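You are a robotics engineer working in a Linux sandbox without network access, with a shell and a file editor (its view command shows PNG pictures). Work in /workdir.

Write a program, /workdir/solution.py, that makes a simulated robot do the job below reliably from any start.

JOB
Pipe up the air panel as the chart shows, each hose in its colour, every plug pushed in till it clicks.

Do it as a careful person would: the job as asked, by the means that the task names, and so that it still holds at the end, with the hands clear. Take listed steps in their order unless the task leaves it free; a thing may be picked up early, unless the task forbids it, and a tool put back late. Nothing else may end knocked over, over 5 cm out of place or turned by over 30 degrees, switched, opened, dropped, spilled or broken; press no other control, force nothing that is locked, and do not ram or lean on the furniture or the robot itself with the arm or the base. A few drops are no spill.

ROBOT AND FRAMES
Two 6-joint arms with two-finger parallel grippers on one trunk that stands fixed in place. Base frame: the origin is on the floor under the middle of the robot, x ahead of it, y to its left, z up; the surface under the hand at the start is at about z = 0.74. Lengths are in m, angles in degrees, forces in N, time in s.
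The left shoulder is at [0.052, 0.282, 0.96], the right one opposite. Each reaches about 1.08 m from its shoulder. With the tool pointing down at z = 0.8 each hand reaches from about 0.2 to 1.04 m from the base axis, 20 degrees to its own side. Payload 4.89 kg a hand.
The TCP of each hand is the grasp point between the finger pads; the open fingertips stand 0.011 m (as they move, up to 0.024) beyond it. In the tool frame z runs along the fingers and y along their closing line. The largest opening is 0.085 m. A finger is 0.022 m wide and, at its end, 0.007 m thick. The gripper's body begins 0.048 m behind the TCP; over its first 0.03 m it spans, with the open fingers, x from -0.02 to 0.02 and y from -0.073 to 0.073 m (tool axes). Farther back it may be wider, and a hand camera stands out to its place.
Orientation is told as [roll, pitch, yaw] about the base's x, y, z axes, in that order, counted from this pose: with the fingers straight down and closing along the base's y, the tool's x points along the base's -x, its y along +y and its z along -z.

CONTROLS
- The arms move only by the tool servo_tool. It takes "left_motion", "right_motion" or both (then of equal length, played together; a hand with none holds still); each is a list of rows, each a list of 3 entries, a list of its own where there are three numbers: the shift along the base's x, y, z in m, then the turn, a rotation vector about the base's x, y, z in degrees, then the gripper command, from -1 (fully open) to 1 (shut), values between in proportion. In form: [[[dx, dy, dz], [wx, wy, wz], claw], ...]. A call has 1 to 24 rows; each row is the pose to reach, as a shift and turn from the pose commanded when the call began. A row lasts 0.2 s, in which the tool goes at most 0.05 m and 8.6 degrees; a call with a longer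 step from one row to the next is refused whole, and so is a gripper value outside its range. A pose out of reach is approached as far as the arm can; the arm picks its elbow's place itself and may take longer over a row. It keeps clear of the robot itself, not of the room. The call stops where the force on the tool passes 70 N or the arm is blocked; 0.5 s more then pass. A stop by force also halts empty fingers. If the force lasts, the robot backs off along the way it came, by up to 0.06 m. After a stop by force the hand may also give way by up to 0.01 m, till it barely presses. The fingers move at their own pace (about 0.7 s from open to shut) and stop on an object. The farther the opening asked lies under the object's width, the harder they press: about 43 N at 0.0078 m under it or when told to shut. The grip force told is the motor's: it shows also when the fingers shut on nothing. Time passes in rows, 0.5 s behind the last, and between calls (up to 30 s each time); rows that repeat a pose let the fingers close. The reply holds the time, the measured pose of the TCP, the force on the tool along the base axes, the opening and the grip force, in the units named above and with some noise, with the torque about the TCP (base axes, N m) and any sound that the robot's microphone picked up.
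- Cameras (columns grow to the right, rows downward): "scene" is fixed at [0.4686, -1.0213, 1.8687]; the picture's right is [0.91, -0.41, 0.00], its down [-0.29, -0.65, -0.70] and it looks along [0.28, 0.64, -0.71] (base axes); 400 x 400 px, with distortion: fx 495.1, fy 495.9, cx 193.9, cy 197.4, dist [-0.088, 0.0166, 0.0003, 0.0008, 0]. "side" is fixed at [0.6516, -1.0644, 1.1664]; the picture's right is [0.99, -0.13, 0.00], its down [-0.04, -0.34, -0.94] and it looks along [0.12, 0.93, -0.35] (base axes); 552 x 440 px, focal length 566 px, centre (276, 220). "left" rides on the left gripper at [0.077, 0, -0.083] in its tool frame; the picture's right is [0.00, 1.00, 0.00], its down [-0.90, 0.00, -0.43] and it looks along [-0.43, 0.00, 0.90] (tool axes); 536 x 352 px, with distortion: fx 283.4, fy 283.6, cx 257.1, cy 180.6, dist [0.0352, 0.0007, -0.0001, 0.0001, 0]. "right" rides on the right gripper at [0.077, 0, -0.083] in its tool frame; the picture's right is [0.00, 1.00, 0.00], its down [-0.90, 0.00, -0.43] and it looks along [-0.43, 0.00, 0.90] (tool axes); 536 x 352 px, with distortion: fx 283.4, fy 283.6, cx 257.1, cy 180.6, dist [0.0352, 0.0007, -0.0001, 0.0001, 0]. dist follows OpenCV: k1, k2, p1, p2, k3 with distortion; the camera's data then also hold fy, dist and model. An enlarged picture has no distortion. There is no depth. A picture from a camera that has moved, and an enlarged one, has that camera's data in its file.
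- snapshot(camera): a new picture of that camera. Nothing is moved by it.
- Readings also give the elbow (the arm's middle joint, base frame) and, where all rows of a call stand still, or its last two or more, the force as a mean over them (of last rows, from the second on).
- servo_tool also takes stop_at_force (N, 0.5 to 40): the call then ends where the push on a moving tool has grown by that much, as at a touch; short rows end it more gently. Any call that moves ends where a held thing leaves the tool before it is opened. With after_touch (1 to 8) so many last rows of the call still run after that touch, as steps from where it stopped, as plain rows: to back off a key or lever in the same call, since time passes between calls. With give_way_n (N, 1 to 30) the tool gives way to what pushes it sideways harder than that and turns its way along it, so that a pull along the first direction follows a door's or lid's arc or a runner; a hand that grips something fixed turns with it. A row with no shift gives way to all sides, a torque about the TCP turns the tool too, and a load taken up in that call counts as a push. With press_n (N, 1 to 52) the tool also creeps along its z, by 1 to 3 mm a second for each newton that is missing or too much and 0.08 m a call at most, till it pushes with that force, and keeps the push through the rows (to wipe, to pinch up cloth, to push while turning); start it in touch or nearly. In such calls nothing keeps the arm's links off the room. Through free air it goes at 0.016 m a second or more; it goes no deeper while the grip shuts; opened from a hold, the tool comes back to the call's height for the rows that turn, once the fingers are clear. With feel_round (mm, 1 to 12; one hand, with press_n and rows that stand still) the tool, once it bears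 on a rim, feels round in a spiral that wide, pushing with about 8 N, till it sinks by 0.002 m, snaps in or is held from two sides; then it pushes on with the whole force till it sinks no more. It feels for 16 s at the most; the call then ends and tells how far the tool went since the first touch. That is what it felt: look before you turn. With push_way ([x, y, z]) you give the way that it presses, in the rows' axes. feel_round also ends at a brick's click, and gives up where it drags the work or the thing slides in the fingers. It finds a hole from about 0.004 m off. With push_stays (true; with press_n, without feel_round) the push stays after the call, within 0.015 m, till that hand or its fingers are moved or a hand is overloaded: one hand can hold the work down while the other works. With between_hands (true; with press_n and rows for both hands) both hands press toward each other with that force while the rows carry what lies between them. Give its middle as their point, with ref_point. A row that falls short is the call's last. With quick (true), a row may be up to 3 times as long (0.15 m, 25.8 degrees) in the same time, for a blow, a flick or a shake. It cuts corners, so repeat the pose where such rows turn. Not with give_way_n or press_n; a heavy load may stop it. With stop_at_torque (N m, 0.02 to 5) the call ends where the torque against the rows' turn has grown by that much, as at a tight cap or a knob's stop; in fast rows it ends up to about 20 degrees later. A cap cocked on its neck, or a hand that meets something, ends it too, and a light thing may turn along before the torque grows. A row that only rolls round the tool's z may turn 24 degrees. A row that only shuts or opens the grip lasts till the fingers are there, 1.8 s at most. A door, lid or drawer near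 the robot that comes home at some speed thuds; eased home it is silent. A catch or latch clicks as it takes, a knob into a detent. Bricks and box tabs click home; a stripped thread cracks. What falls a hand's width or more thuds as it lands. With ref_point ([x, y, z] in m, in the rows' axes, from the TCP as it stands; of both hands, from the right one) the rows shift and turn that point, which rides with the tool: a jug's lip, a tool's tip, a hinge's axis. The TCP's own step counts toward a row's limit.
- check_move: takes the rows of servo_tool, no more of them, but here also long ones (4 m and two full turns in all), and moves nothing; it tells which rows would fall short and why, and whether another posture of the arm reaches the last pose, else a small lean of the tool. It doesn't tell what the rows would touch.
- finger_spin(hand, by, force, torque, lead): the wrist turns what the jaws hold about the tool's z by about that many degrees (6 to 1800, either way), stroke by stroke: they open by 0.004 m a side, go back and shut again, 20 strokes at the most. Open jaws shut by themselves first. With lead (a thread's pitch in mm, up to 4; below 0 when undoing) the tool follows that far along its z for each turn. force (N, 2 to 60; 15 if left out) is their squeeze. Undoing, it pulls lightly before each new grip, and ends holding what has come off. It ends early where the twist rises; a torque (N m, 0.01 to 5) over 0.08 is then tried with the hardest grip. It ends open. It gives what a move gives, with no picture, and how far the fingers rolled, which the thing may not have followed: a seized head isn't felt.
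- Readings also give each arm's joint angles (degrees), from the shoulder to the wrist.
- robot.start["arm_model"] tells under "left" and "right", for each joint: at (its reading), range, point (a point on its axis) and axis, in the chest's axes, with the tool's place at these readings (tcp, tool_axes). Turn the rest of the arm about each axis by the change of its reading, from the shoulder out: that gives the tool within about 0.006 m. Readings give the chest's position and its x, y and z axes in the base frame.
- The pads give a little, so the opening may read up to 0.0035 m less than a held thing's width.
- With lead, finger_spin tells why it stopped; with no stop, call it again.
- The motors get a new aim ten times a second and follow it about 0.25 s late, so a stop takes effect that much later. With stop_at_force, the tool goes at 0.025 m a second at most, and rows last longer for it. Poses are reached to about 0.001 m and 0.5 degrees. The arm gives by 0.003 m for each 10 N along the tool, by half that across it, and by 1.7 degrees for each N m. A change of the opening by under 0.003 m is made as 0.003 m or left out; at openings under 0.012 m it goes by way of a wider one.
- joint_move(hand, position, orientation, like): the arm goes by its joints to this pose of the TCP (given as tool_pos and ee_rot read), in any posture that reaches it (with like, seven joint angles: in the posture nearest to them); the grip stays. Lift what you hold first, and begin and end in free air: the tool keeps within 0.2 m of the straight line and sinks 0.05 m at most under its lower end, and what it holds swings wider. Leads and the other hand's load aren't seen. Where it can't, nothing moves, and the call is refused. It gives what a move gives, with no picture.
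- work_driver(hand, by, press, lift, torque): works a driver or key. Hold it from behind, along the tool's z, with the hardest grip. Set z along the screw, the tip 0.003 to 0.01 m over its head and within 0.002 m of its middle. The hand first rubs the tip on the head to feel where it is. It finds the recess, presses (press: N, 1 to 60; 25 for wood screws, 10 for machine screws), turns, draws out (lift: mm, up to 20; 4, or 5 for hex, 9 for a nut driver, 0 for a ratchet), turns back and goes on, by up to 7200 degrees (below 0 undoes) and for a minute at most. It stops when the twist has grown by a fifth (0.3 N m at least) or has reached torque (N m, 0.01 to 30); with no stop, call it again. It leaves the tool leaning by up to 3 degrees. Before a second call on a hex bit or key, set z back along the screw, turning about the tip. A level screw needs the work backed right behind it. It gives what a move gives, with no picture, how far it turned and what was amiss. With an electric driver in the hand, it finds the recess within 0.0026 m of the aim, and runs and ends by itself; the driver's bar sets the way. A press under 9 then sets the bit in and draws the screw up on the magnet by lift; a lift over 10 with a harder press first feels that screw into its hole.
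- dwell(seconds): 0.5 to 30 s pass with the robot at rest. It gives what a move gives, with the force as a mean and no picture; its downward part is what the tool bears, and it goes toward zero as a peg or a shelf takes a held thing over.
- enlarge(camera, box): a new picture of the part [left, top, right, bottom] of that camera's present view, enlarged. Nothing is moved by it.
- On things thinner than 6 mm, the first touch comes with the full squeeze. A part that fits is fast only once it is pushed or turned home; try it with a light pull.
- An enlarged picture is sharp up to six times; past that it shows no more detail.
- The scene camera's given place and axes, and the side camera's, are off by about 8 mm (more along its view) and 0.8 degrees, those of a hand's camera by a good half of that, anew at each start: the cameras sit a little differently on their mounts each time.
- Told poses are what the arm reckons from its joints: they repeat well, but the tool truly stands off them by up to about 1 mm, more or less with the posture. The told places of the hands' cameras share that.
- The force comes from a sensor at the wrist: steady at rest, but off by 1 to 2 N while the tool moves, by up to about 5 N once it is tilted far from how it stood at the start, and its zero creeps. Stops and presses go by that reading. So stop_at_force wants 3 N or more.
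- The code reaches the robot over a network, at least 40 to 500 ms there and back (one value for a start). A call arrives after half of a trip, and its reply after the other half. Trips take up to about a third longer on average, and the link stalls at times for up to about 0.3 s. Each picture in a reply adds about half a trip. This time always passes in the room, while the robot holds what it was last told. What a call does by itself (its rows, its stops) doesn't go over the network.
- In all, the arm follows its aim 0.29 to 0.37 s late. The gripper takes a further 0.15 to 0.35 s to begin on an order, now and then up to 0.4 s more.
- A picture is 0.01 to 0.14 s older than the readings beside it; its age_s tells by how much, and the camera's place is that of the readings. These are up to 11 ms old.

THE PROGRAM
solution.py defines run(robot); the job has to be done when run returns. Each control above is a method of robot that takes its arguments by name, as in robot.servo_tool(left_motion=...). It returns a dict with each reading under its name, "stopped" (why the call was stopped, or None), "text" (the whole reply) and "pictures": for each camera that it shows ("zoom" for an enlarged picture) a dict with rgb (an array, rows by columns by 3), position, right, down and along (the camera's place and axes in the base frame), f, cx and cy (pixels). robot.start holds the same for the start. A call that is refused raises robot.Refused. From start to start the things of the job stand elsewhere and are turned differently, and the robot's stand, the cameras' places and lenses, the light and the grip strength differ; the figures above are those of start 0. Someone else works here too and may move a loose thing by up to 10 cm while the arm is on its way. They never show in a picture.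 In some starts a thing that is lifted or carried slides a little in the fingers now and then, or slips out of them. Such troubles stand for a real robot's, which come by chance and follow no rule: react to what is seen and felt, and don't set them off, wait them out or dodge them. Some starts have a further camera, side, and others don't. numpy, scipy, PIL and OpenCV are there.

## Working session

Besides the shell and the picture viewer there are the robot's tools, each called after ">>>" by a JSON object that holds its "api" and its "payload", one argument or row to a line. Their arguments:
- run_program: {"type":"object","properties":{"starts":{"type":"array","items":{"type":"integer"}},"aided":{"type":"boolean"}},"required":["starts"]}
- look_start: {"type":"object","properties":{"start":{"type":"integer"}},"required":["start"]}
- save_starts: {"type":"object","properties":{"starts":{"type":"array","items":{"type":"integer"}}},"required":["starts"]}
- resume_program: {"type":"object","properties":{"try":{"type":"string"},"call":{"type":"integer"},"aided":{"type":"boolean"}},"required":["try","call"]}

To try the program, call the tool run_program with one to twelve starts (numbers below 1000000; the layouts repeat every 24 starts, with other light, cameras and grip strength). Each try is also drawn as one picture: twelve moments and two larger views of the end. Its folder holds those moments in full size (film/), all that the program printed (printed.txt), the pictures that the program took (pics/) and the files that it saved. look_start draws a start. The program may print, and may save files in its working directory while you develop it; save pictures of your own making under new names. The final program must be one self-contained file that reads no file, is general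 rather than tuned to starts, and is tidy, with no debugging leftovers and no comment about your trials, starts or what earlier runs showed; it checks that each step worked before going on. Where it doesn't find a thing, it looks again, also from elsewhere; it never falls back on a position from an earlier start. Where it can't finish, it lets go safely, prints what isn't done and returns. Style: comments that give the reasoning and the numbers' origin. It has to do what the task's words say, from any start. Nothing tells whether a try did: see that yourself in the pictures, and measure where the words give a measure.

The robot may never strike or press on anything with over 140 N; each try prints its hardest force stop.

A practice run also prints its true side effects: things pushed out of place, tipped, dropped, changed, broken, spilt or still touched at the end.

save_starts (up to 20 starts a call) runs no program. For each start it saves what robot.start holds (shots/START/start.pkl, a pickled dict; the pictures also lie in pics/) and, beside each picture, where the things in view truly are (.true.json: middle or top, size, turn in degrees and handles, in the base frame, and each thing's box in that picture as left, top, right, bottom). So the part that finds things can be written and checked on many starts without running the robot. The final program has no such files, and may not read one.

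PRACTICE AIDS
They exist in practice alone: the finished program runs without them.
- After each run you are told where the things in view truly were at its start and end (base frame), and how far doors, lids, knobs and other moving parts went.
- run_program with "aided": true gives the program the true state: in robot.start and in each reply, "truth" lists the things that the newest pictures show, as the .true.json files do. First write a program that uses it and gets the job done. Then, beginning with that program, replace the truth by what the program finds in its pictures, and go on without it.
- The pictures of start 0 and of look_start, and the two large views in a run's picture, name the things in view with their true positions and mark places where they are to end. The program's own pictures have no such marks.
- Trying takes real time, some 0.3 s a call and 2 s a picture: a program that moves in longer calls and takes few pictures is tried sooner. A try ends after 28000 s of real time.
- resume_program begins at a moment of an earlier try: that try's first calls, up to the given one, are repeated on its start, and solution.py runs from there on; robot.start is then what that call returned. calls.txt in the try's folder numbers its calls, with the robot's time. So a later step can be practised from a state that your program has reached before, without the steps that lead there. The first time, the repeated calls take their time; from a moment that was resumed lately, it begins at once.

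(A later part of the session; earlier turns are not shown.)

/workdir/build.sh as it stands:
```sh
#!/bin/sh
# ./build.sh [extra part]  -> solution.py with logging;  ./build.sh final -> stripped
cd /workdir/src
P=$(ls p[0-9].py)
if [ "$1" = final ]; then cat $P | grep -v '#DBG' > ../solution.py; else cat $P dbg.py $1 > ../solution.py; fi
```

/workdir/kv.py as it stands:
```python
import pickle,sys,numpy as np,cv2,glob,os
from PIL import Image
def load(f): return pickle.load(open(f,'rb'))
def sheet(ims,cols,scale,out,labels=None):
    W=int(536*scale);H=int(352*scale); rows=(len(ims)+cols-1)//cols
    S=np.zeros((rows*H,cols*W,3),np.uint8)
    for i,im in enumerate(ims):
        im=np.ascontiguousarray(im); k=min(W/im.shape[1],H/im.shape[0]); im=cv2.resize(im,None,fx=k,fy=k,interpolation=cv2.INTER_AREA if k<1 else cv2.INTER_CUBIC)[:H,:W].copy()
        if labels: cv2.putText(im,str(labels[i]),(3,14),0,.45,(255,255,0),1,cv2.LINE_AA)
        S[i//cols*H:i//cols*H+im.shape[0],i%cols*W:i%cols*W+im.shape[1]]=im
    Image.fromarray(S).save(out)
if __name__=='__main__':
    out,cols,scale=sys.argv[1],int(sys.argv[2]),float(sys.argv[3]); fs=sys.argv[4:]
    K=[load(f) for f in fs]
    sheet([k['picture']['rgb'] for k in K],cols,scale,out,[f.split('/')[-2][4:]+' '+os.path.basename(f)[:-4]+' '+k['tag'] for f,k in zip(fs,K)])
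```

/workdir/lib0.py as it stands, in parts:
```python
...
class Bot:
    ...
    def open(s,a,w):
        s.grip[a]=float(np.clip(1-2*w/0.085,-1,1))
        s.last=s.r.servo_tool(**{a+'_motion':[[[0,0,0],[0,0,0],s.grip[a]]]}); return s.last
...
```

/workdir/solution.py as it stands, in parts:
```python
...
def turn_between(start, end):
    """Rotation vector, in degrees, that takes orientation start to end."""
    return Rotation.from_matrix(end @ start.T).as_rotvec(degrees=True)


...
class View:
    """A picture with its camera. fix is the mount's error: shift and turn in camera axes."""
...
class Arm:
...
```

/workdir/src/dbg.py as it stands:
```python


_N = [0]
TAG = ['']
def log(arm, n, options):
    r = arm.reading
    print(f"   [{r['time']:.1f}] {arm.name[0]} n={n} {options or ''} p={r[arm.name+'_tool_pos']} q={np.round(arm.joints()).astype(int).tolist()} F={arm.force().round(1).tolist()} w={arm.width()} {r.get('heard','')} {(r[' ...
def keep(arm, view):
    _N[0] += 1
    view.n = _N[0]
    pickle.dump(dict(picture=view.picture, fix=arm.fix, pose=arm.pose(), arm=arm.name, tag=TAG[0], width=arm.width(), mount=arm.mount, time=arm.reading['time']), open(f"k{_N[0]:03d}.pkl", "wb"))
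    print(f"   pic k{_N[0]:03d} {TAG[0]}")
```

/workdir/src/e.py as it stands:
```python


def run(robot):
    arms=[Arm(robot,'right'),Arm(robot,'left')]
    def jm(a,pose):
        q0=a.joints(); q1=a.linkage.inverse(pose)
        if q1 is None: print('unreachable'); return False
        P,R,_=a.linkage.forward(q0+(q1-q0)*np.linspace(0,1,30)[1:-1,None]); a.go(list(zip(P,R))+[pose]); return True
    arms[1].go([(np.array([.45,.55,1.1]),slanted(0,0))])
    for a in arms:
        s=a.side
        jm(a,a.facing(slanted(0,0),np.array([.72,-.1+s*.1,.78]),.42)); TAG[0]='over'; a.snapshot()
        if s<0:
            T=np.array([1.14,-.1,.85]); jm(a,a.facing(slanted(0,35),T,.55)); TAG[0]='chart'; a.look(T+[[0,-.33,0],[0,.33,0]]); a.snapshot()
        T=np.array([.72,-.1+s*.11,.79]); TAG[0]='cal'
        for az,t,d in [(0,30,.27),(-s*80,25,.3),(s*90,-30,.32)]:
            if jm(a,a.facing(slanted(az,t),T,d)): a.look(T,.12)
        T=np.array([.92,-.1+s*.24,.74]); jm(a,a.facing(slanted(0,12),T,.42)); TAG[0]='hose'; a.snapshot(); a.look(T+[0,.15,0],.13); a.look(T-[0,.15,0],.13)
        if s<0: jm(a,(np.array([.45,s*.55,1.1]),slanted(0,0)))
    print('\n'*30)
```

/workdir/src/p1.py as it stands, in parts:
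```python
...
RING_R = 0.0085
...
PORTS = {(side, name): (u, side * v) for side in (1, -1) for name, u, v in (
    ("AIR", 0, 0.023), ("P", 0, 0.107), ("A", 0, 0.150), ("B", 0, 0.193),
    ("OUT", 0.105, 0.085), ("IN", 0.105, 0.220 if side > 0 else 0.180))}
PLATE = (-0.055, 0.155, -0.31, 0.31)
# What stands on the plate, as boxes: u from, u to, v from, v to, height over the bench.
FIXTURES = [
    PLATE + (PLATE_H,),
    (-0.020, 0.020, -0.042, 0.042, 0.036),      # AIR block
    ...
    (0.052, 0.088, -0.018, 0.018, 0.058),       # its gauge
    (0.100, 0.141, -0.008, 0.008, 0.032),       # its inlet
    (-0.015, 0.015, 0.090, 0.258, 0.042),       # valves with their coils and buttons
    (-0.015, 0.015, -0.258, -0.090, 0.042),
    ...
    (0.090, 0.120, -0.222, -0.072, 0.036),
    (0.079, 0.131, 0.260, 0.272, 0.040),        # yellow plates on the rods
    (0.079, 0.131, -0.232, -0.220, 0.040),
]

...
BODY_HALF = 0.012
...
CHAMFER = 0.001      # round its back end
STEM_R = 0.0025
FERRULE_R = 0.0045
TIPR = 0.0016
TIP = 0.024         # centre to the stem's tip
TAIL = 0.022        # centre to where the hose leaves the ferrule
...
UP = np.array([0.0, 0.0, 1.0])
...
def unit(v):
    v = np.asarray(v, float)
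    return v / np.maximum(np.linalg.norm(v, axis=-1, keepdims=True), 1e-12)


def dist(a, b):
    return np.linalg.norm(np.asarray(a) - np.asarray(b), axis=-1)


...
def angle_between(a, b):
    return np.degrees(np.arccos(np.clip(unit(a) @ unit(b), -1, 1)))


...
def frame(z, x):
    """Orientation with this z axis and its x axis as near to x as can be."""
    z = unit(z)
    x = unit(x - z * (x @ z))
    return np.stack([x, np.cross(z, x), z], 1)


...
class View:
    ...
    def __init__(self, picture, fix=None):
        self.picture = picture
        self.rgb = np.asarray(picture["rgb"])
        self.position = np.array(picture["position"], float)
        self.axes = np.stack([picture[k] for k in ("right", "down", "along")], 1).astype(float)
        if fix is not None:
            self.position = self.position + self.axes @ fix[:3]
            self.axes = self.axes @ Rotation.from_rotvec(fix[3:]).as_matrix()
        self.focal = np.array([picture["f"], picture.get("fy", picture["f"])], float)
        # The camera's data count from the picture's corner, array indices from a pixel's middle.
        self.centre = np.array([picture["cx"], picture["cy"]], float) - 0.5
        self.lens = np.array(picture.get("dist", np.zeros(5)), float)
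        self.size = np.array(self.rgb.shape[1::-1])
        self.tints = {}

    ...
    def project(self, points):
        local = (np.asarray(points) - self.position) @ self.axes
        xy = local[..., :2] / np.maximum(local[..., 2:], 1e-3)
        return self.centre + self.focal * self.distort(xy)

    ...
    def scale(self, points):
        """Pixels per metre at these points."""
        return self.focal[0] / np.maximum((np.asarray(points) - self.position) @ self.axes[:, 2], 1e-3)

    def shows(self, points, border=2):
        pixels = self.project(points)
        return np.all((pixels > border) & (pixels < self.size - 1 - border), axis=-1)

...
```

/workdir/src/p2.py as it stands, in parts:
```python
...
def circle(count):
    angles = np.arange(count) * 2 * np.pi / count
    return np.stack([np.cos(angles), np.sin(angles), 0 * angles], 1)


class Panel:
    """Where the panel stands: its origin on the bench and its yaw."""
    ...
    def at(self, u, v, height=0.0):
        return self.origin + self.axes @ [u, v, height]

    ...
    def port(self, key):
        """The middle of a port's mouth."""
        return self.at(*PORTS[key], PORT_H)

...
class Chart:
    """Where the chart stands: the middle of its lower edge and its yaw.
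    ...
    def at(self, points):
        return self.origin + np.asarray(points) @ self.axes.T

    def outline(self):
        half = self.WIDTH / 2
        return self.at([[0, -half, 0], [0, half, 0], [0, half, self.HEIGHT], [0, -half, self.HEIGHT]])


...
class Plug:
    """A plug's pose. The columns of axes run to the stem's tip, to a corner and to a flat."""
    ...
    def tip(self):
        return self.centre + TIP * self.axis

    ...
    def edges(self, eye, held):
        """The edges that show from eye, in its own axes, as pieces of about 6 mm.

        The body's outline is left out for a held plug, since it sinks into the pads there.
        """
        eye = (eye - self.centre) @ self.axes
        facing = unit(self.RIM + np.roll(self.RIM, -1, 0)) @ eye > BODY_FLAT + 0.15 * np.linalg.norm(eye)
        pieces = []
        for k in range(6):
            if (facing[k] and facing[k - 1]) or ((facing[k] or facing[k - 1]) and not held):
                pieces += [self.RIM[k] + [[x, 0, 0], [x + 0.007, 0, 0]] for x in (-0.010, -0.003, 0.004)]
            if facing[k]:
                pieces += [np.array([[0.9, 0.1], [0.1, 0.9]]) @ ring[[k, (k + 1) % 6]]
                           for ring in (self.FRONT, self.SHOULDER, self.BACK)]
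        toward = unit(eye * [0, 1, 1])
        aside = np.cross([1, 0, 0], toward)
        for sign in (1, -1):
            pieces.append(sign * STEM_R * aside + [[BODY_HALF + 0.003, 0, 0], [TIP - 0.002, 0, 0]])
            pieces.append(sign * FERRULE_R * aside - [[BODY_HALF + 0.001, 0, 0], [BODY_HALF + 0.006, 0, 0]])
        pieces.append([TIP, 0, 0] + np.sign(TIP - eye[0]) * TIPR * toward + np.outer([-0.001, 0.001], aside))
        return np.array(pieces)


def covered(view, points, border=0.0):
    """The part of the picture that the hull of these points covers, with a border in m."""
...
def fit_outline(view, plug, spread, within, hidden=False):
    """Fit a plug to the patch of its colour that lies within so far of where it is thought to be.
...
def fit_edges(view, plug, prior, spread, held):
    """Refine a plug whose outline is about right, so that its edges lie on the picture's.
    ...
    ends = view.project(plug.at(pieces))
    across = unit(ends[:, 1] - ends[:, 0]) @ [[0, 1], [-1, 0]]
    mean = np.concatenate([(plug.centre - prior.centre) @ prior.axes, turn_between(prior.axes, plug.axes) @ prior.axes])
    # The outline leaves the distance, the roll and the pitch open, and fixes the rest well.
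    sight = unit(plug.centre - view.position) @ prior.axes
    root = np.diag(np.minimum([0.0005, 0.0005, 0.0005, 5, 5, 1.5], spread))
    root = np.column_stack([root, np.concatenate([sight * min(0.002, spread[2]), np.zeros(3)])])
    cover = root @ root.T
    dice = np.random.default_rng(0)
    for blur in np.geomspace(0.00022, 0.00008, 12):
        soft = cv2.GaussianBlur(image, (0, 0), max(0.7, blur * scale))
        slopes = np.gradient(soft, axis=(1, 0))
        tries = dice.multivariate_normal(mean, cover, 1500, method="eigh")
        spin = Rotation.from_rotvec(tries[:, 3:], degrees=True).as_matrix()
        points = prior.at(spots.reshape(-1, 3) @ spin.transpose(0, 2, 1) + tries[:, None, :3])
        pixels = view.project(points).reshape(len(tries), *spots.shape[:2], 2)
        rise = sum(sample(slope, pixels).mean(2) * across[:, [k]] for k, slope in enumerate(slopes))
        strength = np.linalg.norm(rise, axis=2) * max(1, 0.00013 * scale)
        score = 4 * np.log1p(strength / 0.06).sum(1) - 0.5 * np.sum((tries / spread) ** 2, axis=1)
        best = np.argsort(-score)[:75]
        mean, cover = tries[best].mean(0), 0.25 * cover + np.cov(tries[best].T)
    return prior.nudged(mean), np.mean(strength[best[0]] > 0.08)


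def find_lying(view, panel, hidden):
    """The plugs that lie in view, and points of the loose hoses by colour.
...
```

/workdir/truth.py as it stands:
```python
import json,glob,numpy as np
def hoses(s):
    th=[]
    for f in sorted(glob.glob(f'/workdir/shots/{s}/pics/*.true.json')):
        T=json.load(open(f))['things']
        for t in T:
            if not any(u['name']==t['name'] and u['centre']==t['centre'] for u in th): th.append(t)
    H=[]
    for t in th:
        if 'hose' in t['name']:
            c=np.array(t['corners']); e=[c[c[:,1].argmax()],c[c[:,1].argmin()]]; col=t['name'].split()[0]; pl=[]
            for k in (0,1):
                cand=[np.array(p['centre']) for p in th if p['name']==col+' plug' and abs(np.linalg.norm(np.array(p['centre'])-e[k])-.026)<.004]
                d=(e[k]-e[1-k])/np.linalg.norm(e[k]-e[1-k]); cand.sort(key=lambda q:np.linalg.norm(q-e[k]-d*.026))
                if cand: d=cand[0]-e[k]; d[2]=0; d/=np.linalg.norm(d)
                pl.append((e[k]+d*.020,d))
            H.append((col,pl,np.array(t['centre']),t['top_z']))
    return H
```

View /workdir/tmp/m.png

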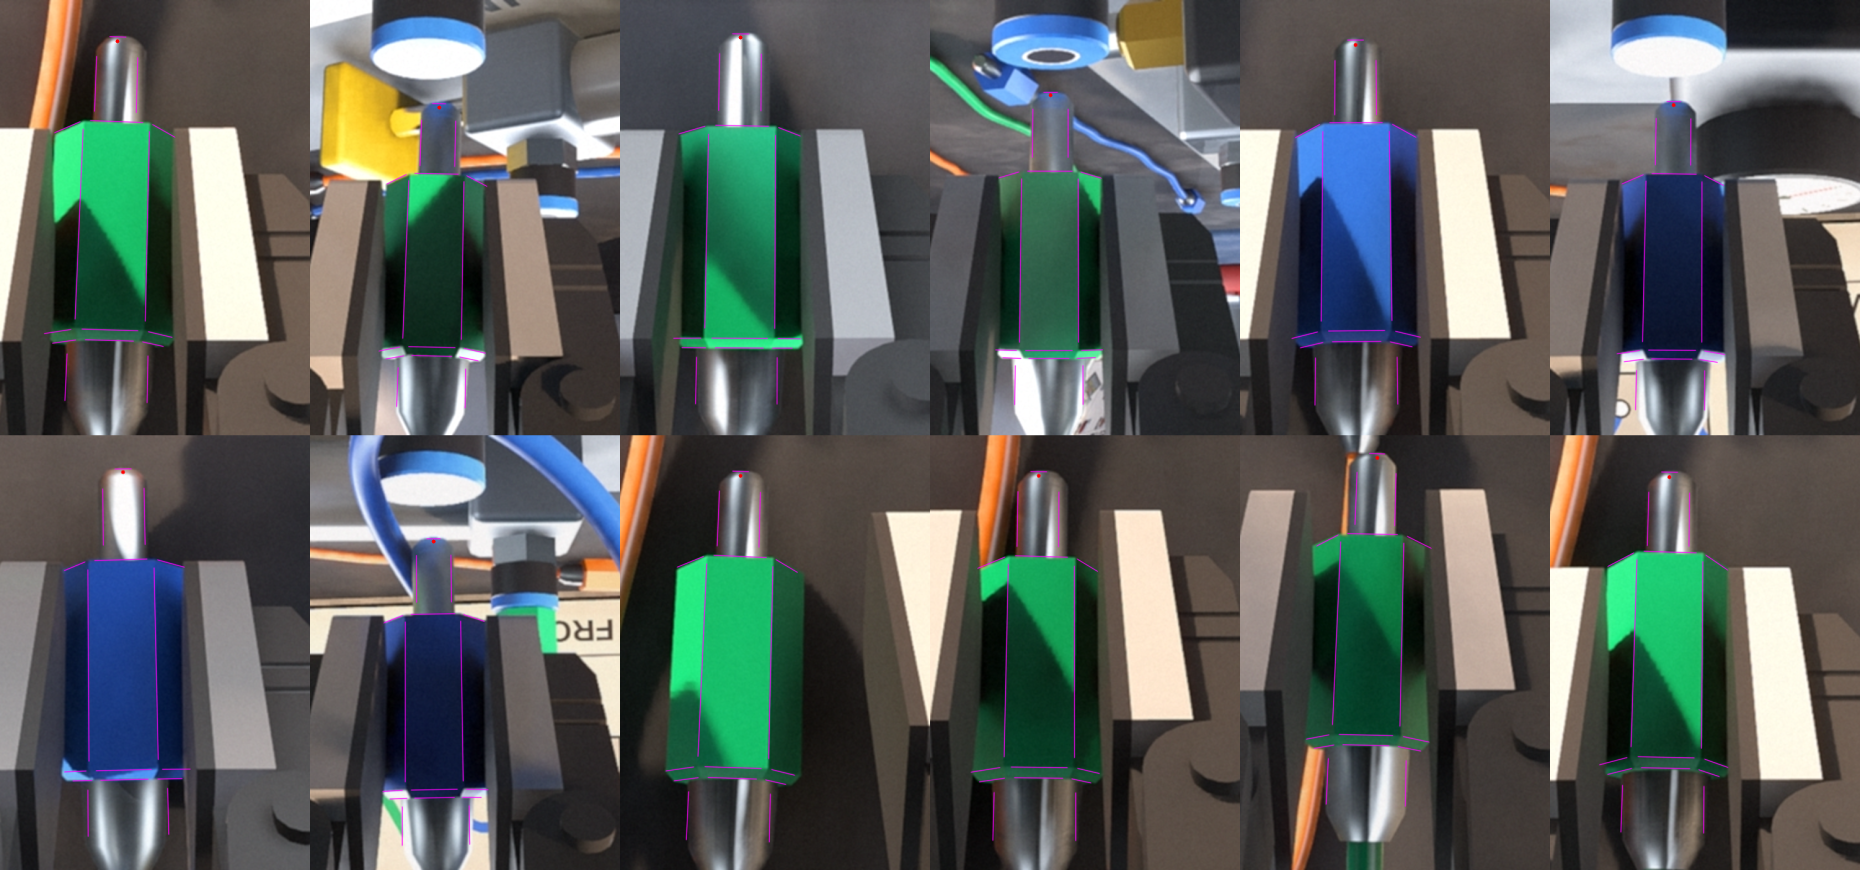

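```bash
cd /workdir; python3 - <<'E'
s=open('src/p2.py').read()
s=s.replace("default_rng(0)","default_rng(SEED[0])").replace("np.geomspace(0.00022, 0.00008, 12)","np.geomspace(*PAR['blur'])").replace("cover, 1500,","cover, PAR['n'],").replace("[:75]","[:PAR['el']]")
s=s.replace("mean, cover = tries[best].mean(0), 0.25 * cover + np.cov(tries[best].T)","""steps = tries[best] - mean
        mean, cover = tries[best].mean(0), PAR['keep'] * cover + (1 - PAR['keep']) * steps.T @ steps / len(best)""")
s+="\nSEED=[0]; PAR=dict(blur=(.00022,.00008,20),n=800,el=50,keep=.2)\n"
open('src/p2.py','w').write(s)
E
./build.sh; cat > t7.py <<'E'
from solution import *
from kv import *
import time,solution
np.set_printoptions(precision=2,suppress=True,linewidth=200)
fix=np.array([.0029,.0044,-.0034,.0044,.0063,.0018])
fs=['runs/008_start0/'+n for n in 'ga1 ga2 gb1 gb2 ba1 ba2 bb1 bb2'.split()]+['runs/005_start0/'+n for n in 'a2 a4 a6'.split()]+['runs/006_start0/a4','runs/006_start0/b3']
class F: start=load('shots/0/start.pkl')
A=Arm(F,'right')
for par in [dict(blur=(.00022,.00008,20),n=800,el=50,keep=.2),dict(blur=(.00022,.00008,24),n=600,el=30,keep=.1),dict(blur=(.0003,.0001,20),n=800,el=40,keep=.1)]:
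  PAR.update(par); print(par); M=[];S=[]; t=time.time()
  for f in fs:
    pic=load(f+'.pkl'); v=View(pic,fix); v0=View(pic)
    R=v0.axes@A.mount[1].T; p=v0.position-R@A.mount[0]
    phi=45; a=R@[np.sin(np.radians(phi)),0,np.cos(np.radians(phi))]; up=R@[np.cos(np.radians(phi)),0,-np.sin(np.radians(phi))]
    c=p+R@[-.011,0,.024]+up*.006+a*.004
    pr=Plug('blue' if f[-3]=='b' else 'green',c,np.stack([a,np.cross(up,a),up],1))
    sp=np.array([.005,.002,.003,10,8,2])
    o,m=fit_outline(v,pr,sp*[1,1,1,.1,.5,1],.008); r=[]
    for seed in range(3):
        SEED[0]=seed; e,q=fit_edges(v,o,pr,sp,True); r.append(np.r_[(e.tip()-pr.tip())@pr.axes*1000,turn_between(pr.axes,e.axes)@pr.axes,e.centre[2]*1000,e.axis[2]*57.3])
    M.append(np.mean(r,0)); S.append(np.std(r,0))
  print(np.array(M).T[[1,2,4,6,7]]); print(np.array(S).T[[2,4]],(time.time()-t)/39)
E
python3 t7.py
```

```text
{'blur': (0.00022, 8e-05, 20), 'n': 800, 'el': 50, 'keep': 0.2}
[[ -1.44  -1.71  -0.85  -0.97  -0.63  -0.9   -0.85  -0.63  -1.48  -0.76  -1.97  -1.15  -2.21]
 [ -1.82  -2.21   2.97   3.36   0.31  -0.37   1.79   1.15  -3.31  -2.78  -2.87  -2.09  -2.71]
 [  0.83   0.25  -4.2   -5.52   2.58  -0.24  -4.04  -3.3    3.33   3.27   3.71   3.68   3.62]
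 [746.97 824.8  746.53 824.38 747.52 825.33 746.06 825.2  746.13 746.93 841.55 746.64 829.94]
 [ -0.63 -57.29  -1.04 -57.3   -2.61 -57.3   -0.81 -57.27  -0.01  -0.15  -0.76  -0.42 -57.27]]
[[0.   0.   0.01 0.   0.   0.   0.   0.   0.02 0.01 0.   0.   0.01]
 [0.   0.71 0.06 0.01 0.01 0.01 0.   0.01 0.02 0.01 0.01 0.   0.01]] 0.36314853643759704
{'blur': (0.00022, 8e-05, 24), 'n': 600, 'el': 30, 'keep': 0.1}
[[ -1.44  -1.74  -0.91  -0.97  -0.62  -0.89  -0.84  -0.64  -1.48  -0.77  -1.97  -1.15  -2.21]
 [ -1.85  -2.21   2.89   3.37   0.29  -0.37   1.77   1.14  -3.28  -2.8   -2.87  -2.08  -2.79]
 [  0.82  -0.27  -4.73  -5.52   2.52  -0.26  -4.04  -3.33   3.2    3.2    3.68   3.58   3.17]
 [746.94 824.73 746.22 824.38 747.49 825.32 746.04 825.2  746.11 746.88 841.54 746.61 829.84]
 [ -0.62 -57.29  -0.52 -57.3   -2.55 -57.3   -0.81 -57.27   0.12  -0.08  -0.73  -0.32 -57.28]]
[[0.   0.   0.02 0.01 0.01 0.01 0.01 0.01 0.   0.   0.01 0.06 0.01]
 [0.01 0.   0.14 0.02 0.01 0.   0.01 0.07 0.04 0.01 0.01 0.04 0.02]] 0.3735904754736485
{'blur': (0.0003, 0.0001, 20), 'n': 800, 'el': 40, 'keep': 0.1}
[[ -1.44  -1.74  -0.91  -1.01  -0.62  -0.88  -0.84  -0.7   -1.47  -0.77  -1.97  -1.16  -2.21]
 [ -1.86  -2.21   2.89   3.29   0.28  -0.37   1.77   1.17  -3.28  -2.8   -2.86  -1.92  -2.78]
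 [  0.73  -0.26  -4.77  -6.17   2.53  -0.26  -4.03  -3.29   3.3    3.21   3.58   3.7    3.16]
 [746.89 824.73 746.21 824.32 747.48 825.32 746.04 825.21 746.15 746.88 841.5  746.81 829.84]
 [ -0.53 -57.29  -0.47 -57.28  -2.56 -57.3   -0.82 -57.27   0.03  -0.09  -0.63  -0.44 -57.28]]
[[0.01 0.01 0.01 0.01 0.01 0.   0.   0.01 0.03 0.   0.01 0.02 0.01]
 [0.04 0.   0.05 0.   0.01 0.   0.   0.01 0.05 0.01 0.03 0.05 0.  ]] 0.3580181170732547
```

```bash
cd /workdir; python3 - <<'E'
s=open('src/p2.py').read()
s=s.replace("default_rng(SEED[0])","default_rng(0)").replace("np.geomspace(*PAR['blur'])","np.geomspace(0.00025, 0.00009, 20)").replace("PAR['n']","700").replace("PAR['el']","40")
s=s.replace("PAR['keep'] * cover + (1 - PAR['keep']) * steps","0.15 * cover + 0.85 * steps")
s=s[:s.index("\nSEED=[0]")]
s=s.replace("np.sign(TIP - eye[0]) * TIPR * toward","np.sign(TIP - eye[0]) * (STEM_R - CHAMFER) * toward")
s+='''

def painted(view, panel, chart, filled):
    """The parts of the picture where colour belongs to the chart or the panel, or to a plug
    that sits in one of the filled ports."""
    hidden = covered(view, chart.outline(), 0.003) if chart else np.zeros(view.rgb.shape[:2], bool)
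    for key in PORTS:
        heights = (-0.004, 2 * BODY_HALF if key in filled else 0)
        rim = np.concatenate([panel.port(key) + RING_R * circle(8) + UP * h for h in heights])
        if view.shows(rim, -30).any():
            hidden |= covered(view, rim, 0.002)
    for box in BRIGHT_FIXTURES:
        corners = np.array([panel.at(*c) for c in itertools.product(box[:2], box[2:4], (0.012, box[4]))])
        if view.shows(corners, -30).any():
            hidden |= covered(view, corners, 0.002)
    return hidden
'''
open('src/p2.py','w').write(s)
s=open('src/p1.py').read()
s=s.replace("TIPR = 0.0016\n","")
s=s.replace('''FIXTURES = [
    PLATE''','''BRIGHT_FIXTURES = [
    (0.100, 0.141, -0.008, 0.008, 0.032),       # brass inlet
    (0.079, 0.131, 0.260, 0.272, 0.040),        # yellow plates on the cylinders' rods
    (0.079, 0.131, -0.232, -0.220, 0.040),
]
FIXTURES = BRIGHT_FIXTURES + [
    PLATE''').replace('''    (0.100, 0.141, -0.008, 0.008, 0.032),       # its inlet
''','').replace('''    (0.079, 0.131, 0.260, 0.272, 0.040),        # yellow plates on the rods
    (0.079, 0.131, -0.232, -0.220, 0.040),
''','')
s=s.replace('''        self.axes = np.stack([picture[k] for k in ("right", "down", "along")], 1).astype(float)
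''','''        self.axes = frame(unit(picture["along"]), np.array(picture["right"], float))
''')
open('src/p1.py','w').write(s)
E
./build.sh; cat > t8.py <<'E'
from solution import *
from kv import *
from truth import hoses
import time
np.set_printoptions(precision=1,suppress=True,linewidth=160)
C=load('tmp/cal010.pkl'); CH=load('tmp/chart010.pkl'); ims=[]; E=[]
for d in sorted(glob.glob('runs/010_*')):
    T=[(c,p,a) for c,pl,_,_ in hoses(int(d[14:])) for p,a in pl]
    for f in sorted(glob.glob(d+'/k*.pkl')):
        k=load(f); fix,o,yaw=C[d,k['arm']]; P=Panel(o,yaw); v=View(k['picture'],fix); t=time.time()
        hid=painted(v,P,Chart(*CH[d]),[]); pl,ho=find_lying(v,P,hid); t=time.time()-t; bad=''
        im=v.rgb.copy(); im[hid]//=2
        for p in pl:
            cv2.arrowedLine(im,*[tuple(q) for q in v.project([p.centre,p.tip()]).astype(int)],(255,0,255),1)
            c,q,a=min([x for x in T if x[0]==p.colour],key=lambda x:dist(x[1],p.centre))
            e=dist(q[:2],p.centre[:2]); an=angle_between(a,p.axis)
            if e<.015: E.append((k['tag']=='hose' and 'dist' not in k['picture'],e*1000,min(an,180-an),p.miss*1000,p.score,p.sure))
            if e>.015 or an>15: bad+=f' BAD {p.colour} e{e*1000:.0f} a{an:.0f} sure{p.sure:.2f}'
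        for c,q,a in T:
            if v.shows(q,.025*v.scale(q)) and not any(dist(p.centre,q)<.015 for p in pl): bad+=f' MISS {c}'; cv2.circle(im,tuple(v.project(q).astype(int)),14,(255,255,0))
        if bad: print(f[9:],k['tag'],bad); ims.append((im,f[9:]))
E=np.array(E)
for z in (0,1): print(np.percentile(E[E[:,0]==z][:,1:]*[1,1,1,100,100],[0,5,50,95,100],axis=0))
print(t,len(E)); sheet([i[0] for i in ims[:20]],4,.8,'tmp/m.png',[i[1] for i in ims[:20]])
E
python3 t8.py
```

```text
start1/k001.pkl over  BAD blue e4 a16 sure0.29 BAD blue e128 a2 sure0.01 MISS blue MISS orange MISS orange MISS green
start1/k004.pkl cal  BAD blue e40 a137 sure0.03 BAD green e3 a18 sure0.01 BAD green e37 a168 sure0.02 BAD orange e109 a8 sure0.08 BAD orange e41 a173 sure0.31 MISS orange
start1/k005.pkl cal  BAD blue e30 a160 sure0.45 BAD orange e34 a176 sure0.20 MISS blue MISS orange MISS green
start1/k007.pkl hose  BAD blue e3 a16 sure0.16
start1/k010.pkl over  BAD blue e37 a180 sure0.29 BAD blue e35 a176 sure0.07 BAD green e4 a23 sure0.01
start1/k011.pkl cal  MISS blue MISS orange
start1/k014.pkl hose  BAD blue e2 a173 sure0.18
start10/k001.pkl over  BAD blue e1 a16 sure0.28
start10/k010.pkl over  BAD orange e52 a178 sure0.33 MISS green
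start10/k011.pkl cal  BAD blue e82 a168 sure0.11 BAD orange e1 a16 sure0.37 BAD orange e95 a150 sure0.38
start14/k001.pkl over  BAD blue e2 a17 sure0.17 BAD orange e4 a17 sure0.26 MISS blue
start14/k004.pkl cal  BAD blue e63 a117 sure0.02 BAD green e4 a38 sure0.07 MISS blue MISS green MISS green
start14/k005.pkl cal  BAD blue e7 a104 sure0.01 MISS green
start14/k007.pkl hose  BAD blue e35 a174 sure0.05 BAD blue e34 a161 sure0.40
start14/k010.pkl over  MISS blue
start14/k011.pkl cal  BAD blue e103 a152 sure0.01 BAD blue e52 a18 sure0.25 BAD green e8 a82 sure0.00 MISS blue MISS orange MISS green
start17/k001.pkl over  BAD blue e39 a3 sure0.02 BAD blue e3 a34 sure0.04
start17/k004.pkl cal  BAD blue e68 a15 sure0.09 BAD blue e39 a11 sure0.14 MISS green
start17/k010.pkl over  BAD blue e39 a1 sure0.12
start17/k011.pkl cal  BAD blue e42 a177 sure0.10 BAD blue e67 a24 sure0.09 BAD blue e124 a177 sure0.19 BAD blue e130 a162 sure0.23 BAD blue e93 a161 sure0.09 MISS blue
start2/k001.pkl over  BAD blue e38 a11 sure0.01 BAD blue e75 a174 sure0.04 BAD blue e37 a5 sure0.00 BAD blue e40 a176 sure0.12 BAD orange e43 a175 sure0.04
start2/k004.pkl cal  BAD blue e53 a170 sure0.17 BAD orange e35 a169 sure0.10
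start2/k005.pkl cal  BAD blue e41 a176 sure0.17 BAD orange e40 a1 sure0.09
start2/k010.pkl over  BAD blue e38 a7 sure0.01 BAD green e52 a9 sure0.15 BAD orange e36 a180 sure0.05 BAD orange e39 a177 sure0.03
start2/k011.pkl cal  BAD orange e1 a21 sure0.39
start2/k012.pkl cal  BAD orange e2 a178 sure0.00
start21/k001.pkl over  BAD orange e4 a16 sure0.15
start21/k004.pkl cal  BAD blue e99 a36 sure0.05 BAD orange e2 a24 sure0.00 MISS orange
start21/k005.pkl cal  MISS blue
start21/k010.pkl over  BAD blue e39 a175 sure0.17 MISS orange
start21/k011.pkl cal  BAD green e4 a149 sure0.00 MISS orange MISS orange MISS blue
start5/k001.pkl over  BAD blue e6 a90 sure0.00 BAD blue e40 a1 sure0.02 BAD green e41 a168 sure0.13 MISS green
start5/k004.pkl cal  BAD green e33 a178 sure0.20 MISS orange MISS blue MISS green MISS orange
start5/k005.pkl cal  BAD blue e37 a11 sure0.11
start5/k007.pkl hose  BAD blue e137 a171 sure0.35 BAD green e134 a11 sure0.03 BAD green e36 a174 sure0.15 MISS blue
start5/k008.pkl hose  BAD blue e108 a10 sure0.02
start5/k010.pkl over  BAD blue e37 a178 sure0.13 BAD blue e138 a5 sure0.07 BAD green e39 a1 sure0.03 BAD green e4 a145 sure0.00 MISS green MISS blue
start5/k011.pkl cal  BAD green e37 a175 sure0.12 MISS green
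start6/k001.pkl over  BAD blue e37 a2 sure0.02 BAD blue e37 a11 sure0.05 BAD green e93 a9 sure0.43 MISS green MISS orange MISS green
start6/k004.pkl cal  MISS green MISS green
start6/k005.pkl cal  BAD blue e42 a175 sure0.16 BAD green e104 a175 sure0.20
start6/k007.pkl hose  BAD blue e41 a175 sure0.14 BAD green e126 a176 sure0.01 BAD green e90 a1 sure0.03 BAD green e37 a173 sure0.04
start6/k010.pkl over  BAD green e40 a3 sure0.19 MISS green
start6/k011.pkl cal  MISS green
[[ 0.1  0.   0.2 59.8  0. ]
 [ 0.7  0.6  0.3 70.8 17.5]
 [ 2.2  3.5  0.6 89.3 41.8]
 [ 4.8 12.9  1.  95.7 56.6]
 [ 9.6 89.8  1.3 97.5 66.9]]
[[ 0.3  0.2  0.1 63.3 30.2]
 [ 0.5  0.5  0.2 78.4 40. ]
 [ 1.4  2.1  0.4 95.7 55.1]
 [ 3.5  5.9  0.7 97.2 63.6]
 [ 5.3  8.7  1.  97.6 69.2]]
0.412705659866333 574
```

View /workdir/tmp/m.png

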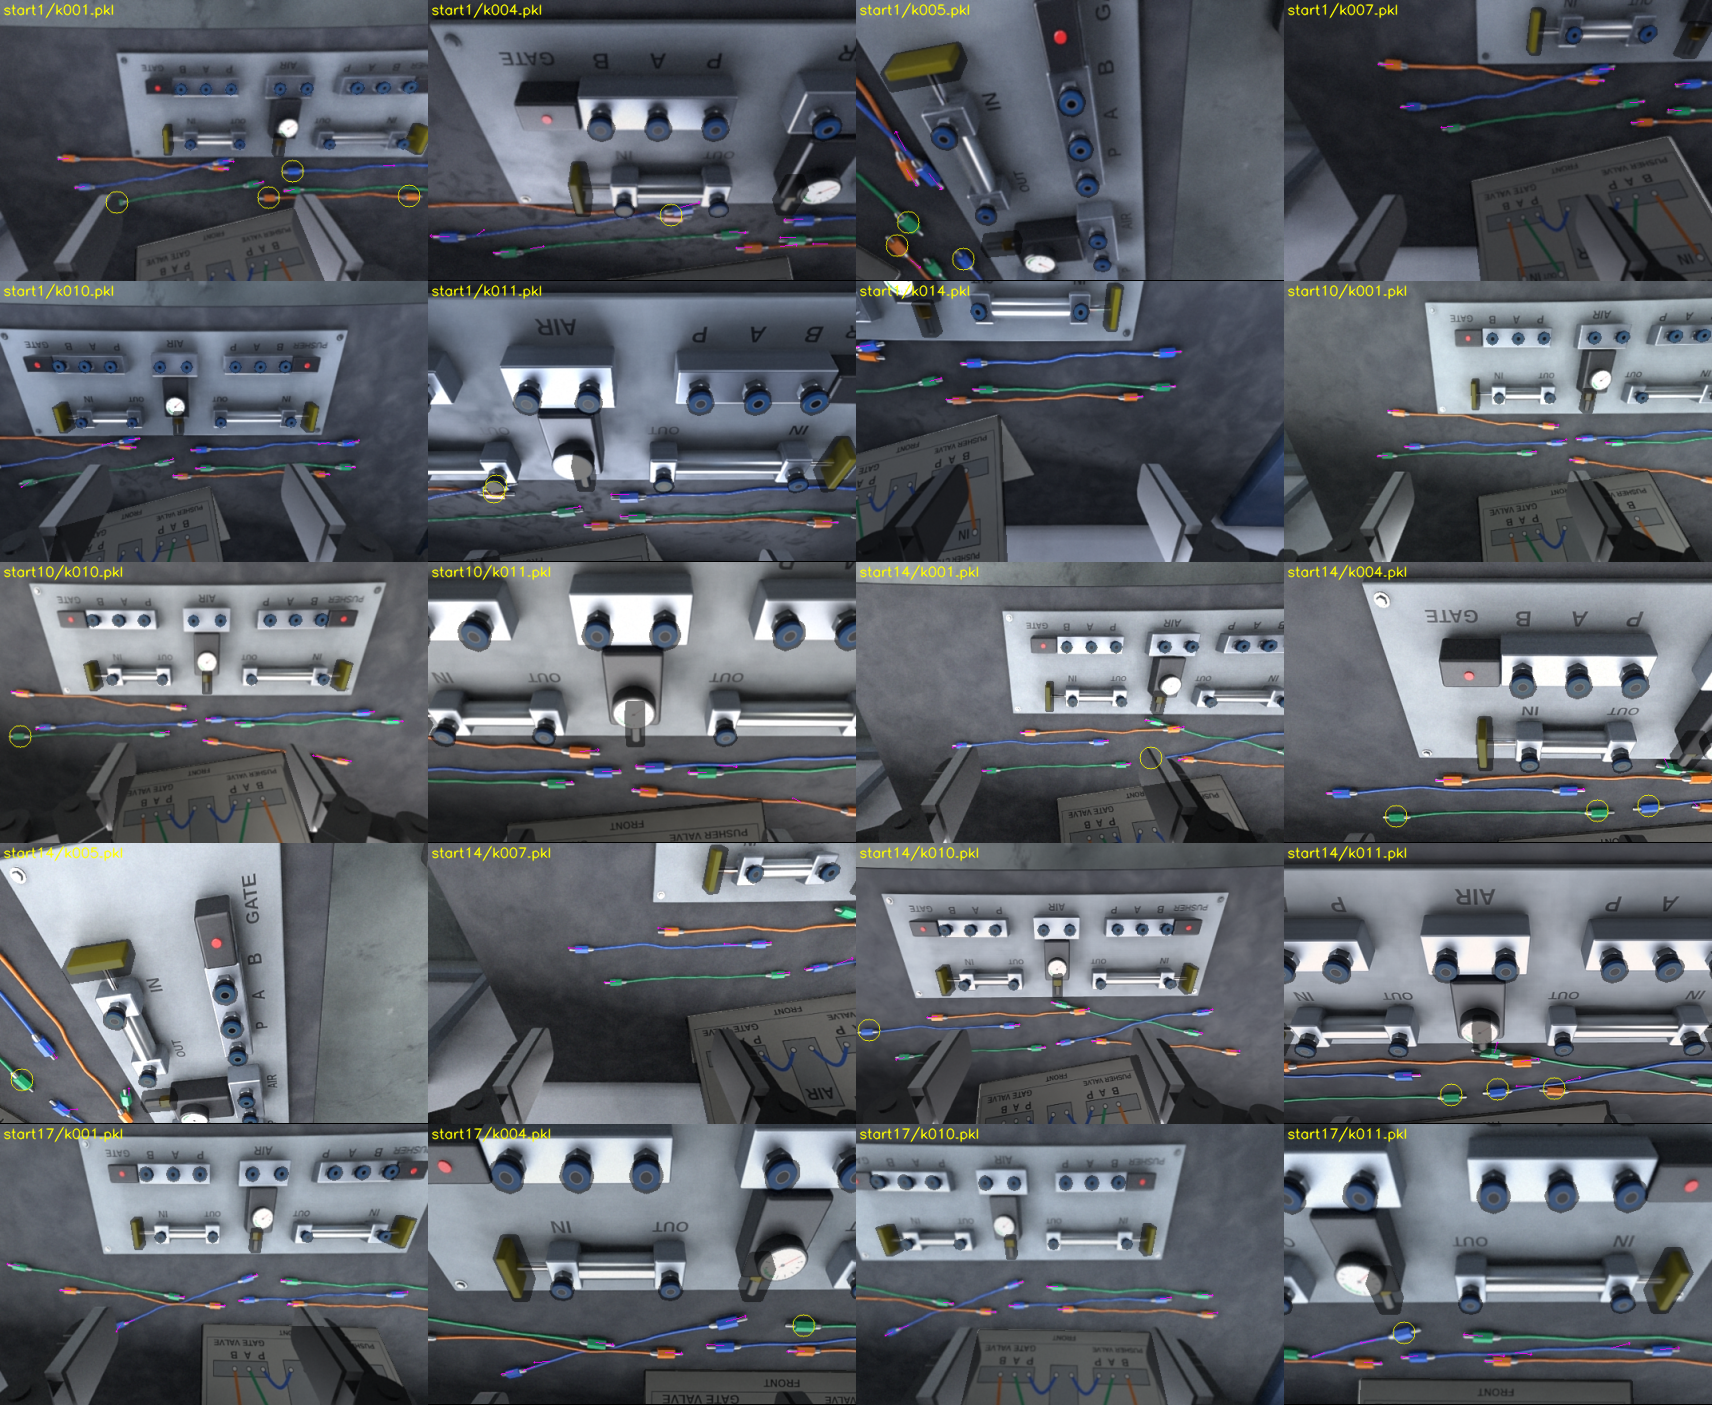

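```bash
cd /workdir; ls runs/008_start0 | head -30 | tr '\n' ' '; cat e.py | head -70; grep -n "def grasp_pose" -A14 lib0.py
```

```text
ba0.pkl ba0.png ba1.pkl ba1.png ba2.pkl ba2.png ba3.pkl ba3.png bb0.pkl bb0.png bb1.pkl bb1.png bb2.pkl bb2.png bb3.pkl bb3.png bs.pkl bs.png bz.pkl bz.png calls.txt film film.png ga0.pkl ga0.png ga1.pkl ga1.png ga2.pkl ga2.png ga3.pkl def run(robot):
    b=Bot(robot); a='right'; g=np.array([-0.00626,0,0.01973])
    p0,R=b.pose(a); port=np.array([.7697,-.1848,.794]); p0=p0+[0,-.0014,-.008]
    tip=p0+R@g-UP*.028
    def show(t):
        p,_=b.pose(a); l=b.last; print(t,np.round((p-p0)*1000,1),l['right_force'],l.get('heard'),(l['stopped'] or '')[:300])
    d=unit([1,1,0]); s=unit([-1,1,0])
    for nm,o in [('d2',d*.002),('d3',d*.003),('d4',d*.004),('-d3',-d*.003),('s3',s*.003),('s5',s*.005)]:
        b.line(a,p0+o,R); b.line(a,p0+o-UP*.02,R,stop_at_force=8); show(nm); b.line(a,p0+o,R)
        if b.last.get('heard'): return
    b.zoom_at(a,port+UP*.02,.03,'b3'); print([t for t in b.truth if 'green plug' in t['name']][2:3])
    for ang in (6,12):
        Q=rot(s,ang); p=tip+Q@(p0-tip); b.line(a,p,Q@R); b.line(a,p-UP*.02,stop_at_force=8); print(np.round((b.pose(a)[0]-p)*1000,1)); show(ang); b.line(a,p,Q@R)
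    b.zoom_at(a,port+UP*.02,.03,'b4'); print([t for t in b.truth if 'green plug' in t['name']][2:3])
    Q=rot(s,-10); p=tip+Q@(p0-tip)+d*.0045; b.line(a,p,Q@R); b.line(a,p-UP*.02,stop_at_force=4); print(np.round((b.pose(a)[0]-p)*1000,1)); show('touch')
    b.last=robot.servo_tool(right_motion=[[[0,0,0],[0,0,0],1]]*2,press_n=28,push_way=[0,0,-1],feel_round=7); print(np.round((b.pose(a)[0]-p)*1000,1)); b.show(a,'feel')
    b.zoom_at(a,port+UP*.02,.03,'b5'); print([t for t in b.truth if 'green plug' in t['name']][2:3])
107:def grasp_pose(G,a,phi,roll=0.,h=.0075):
108-    """G point on plug axis, a axis to the stem tip; returns tool pose and G in tool frame"""
109-    a=unit(a); u=unit(UP-a*a[2]); u=rot(a,roll)@u; c,s=np.cos(np.radians(phi)),np.sin(np.radians(phi))
110-    R=toolR(a*c-u*s,a*s+u*c); g=np.array([-.011,0,.024])+R.T@u*h*.85
111-    return G-R@g,R,g
112-def insert_R(yaw,phi):
113-    d=np.array([np.cos(np.radians(yaw)),np.sin(np.radians(yaw)),0]); c,s=np.cos(np.radians(phi)),np.sin(np.radians(phi))
114-    return toolR(-UP*c+d*s,-UP*s-d*c)
```

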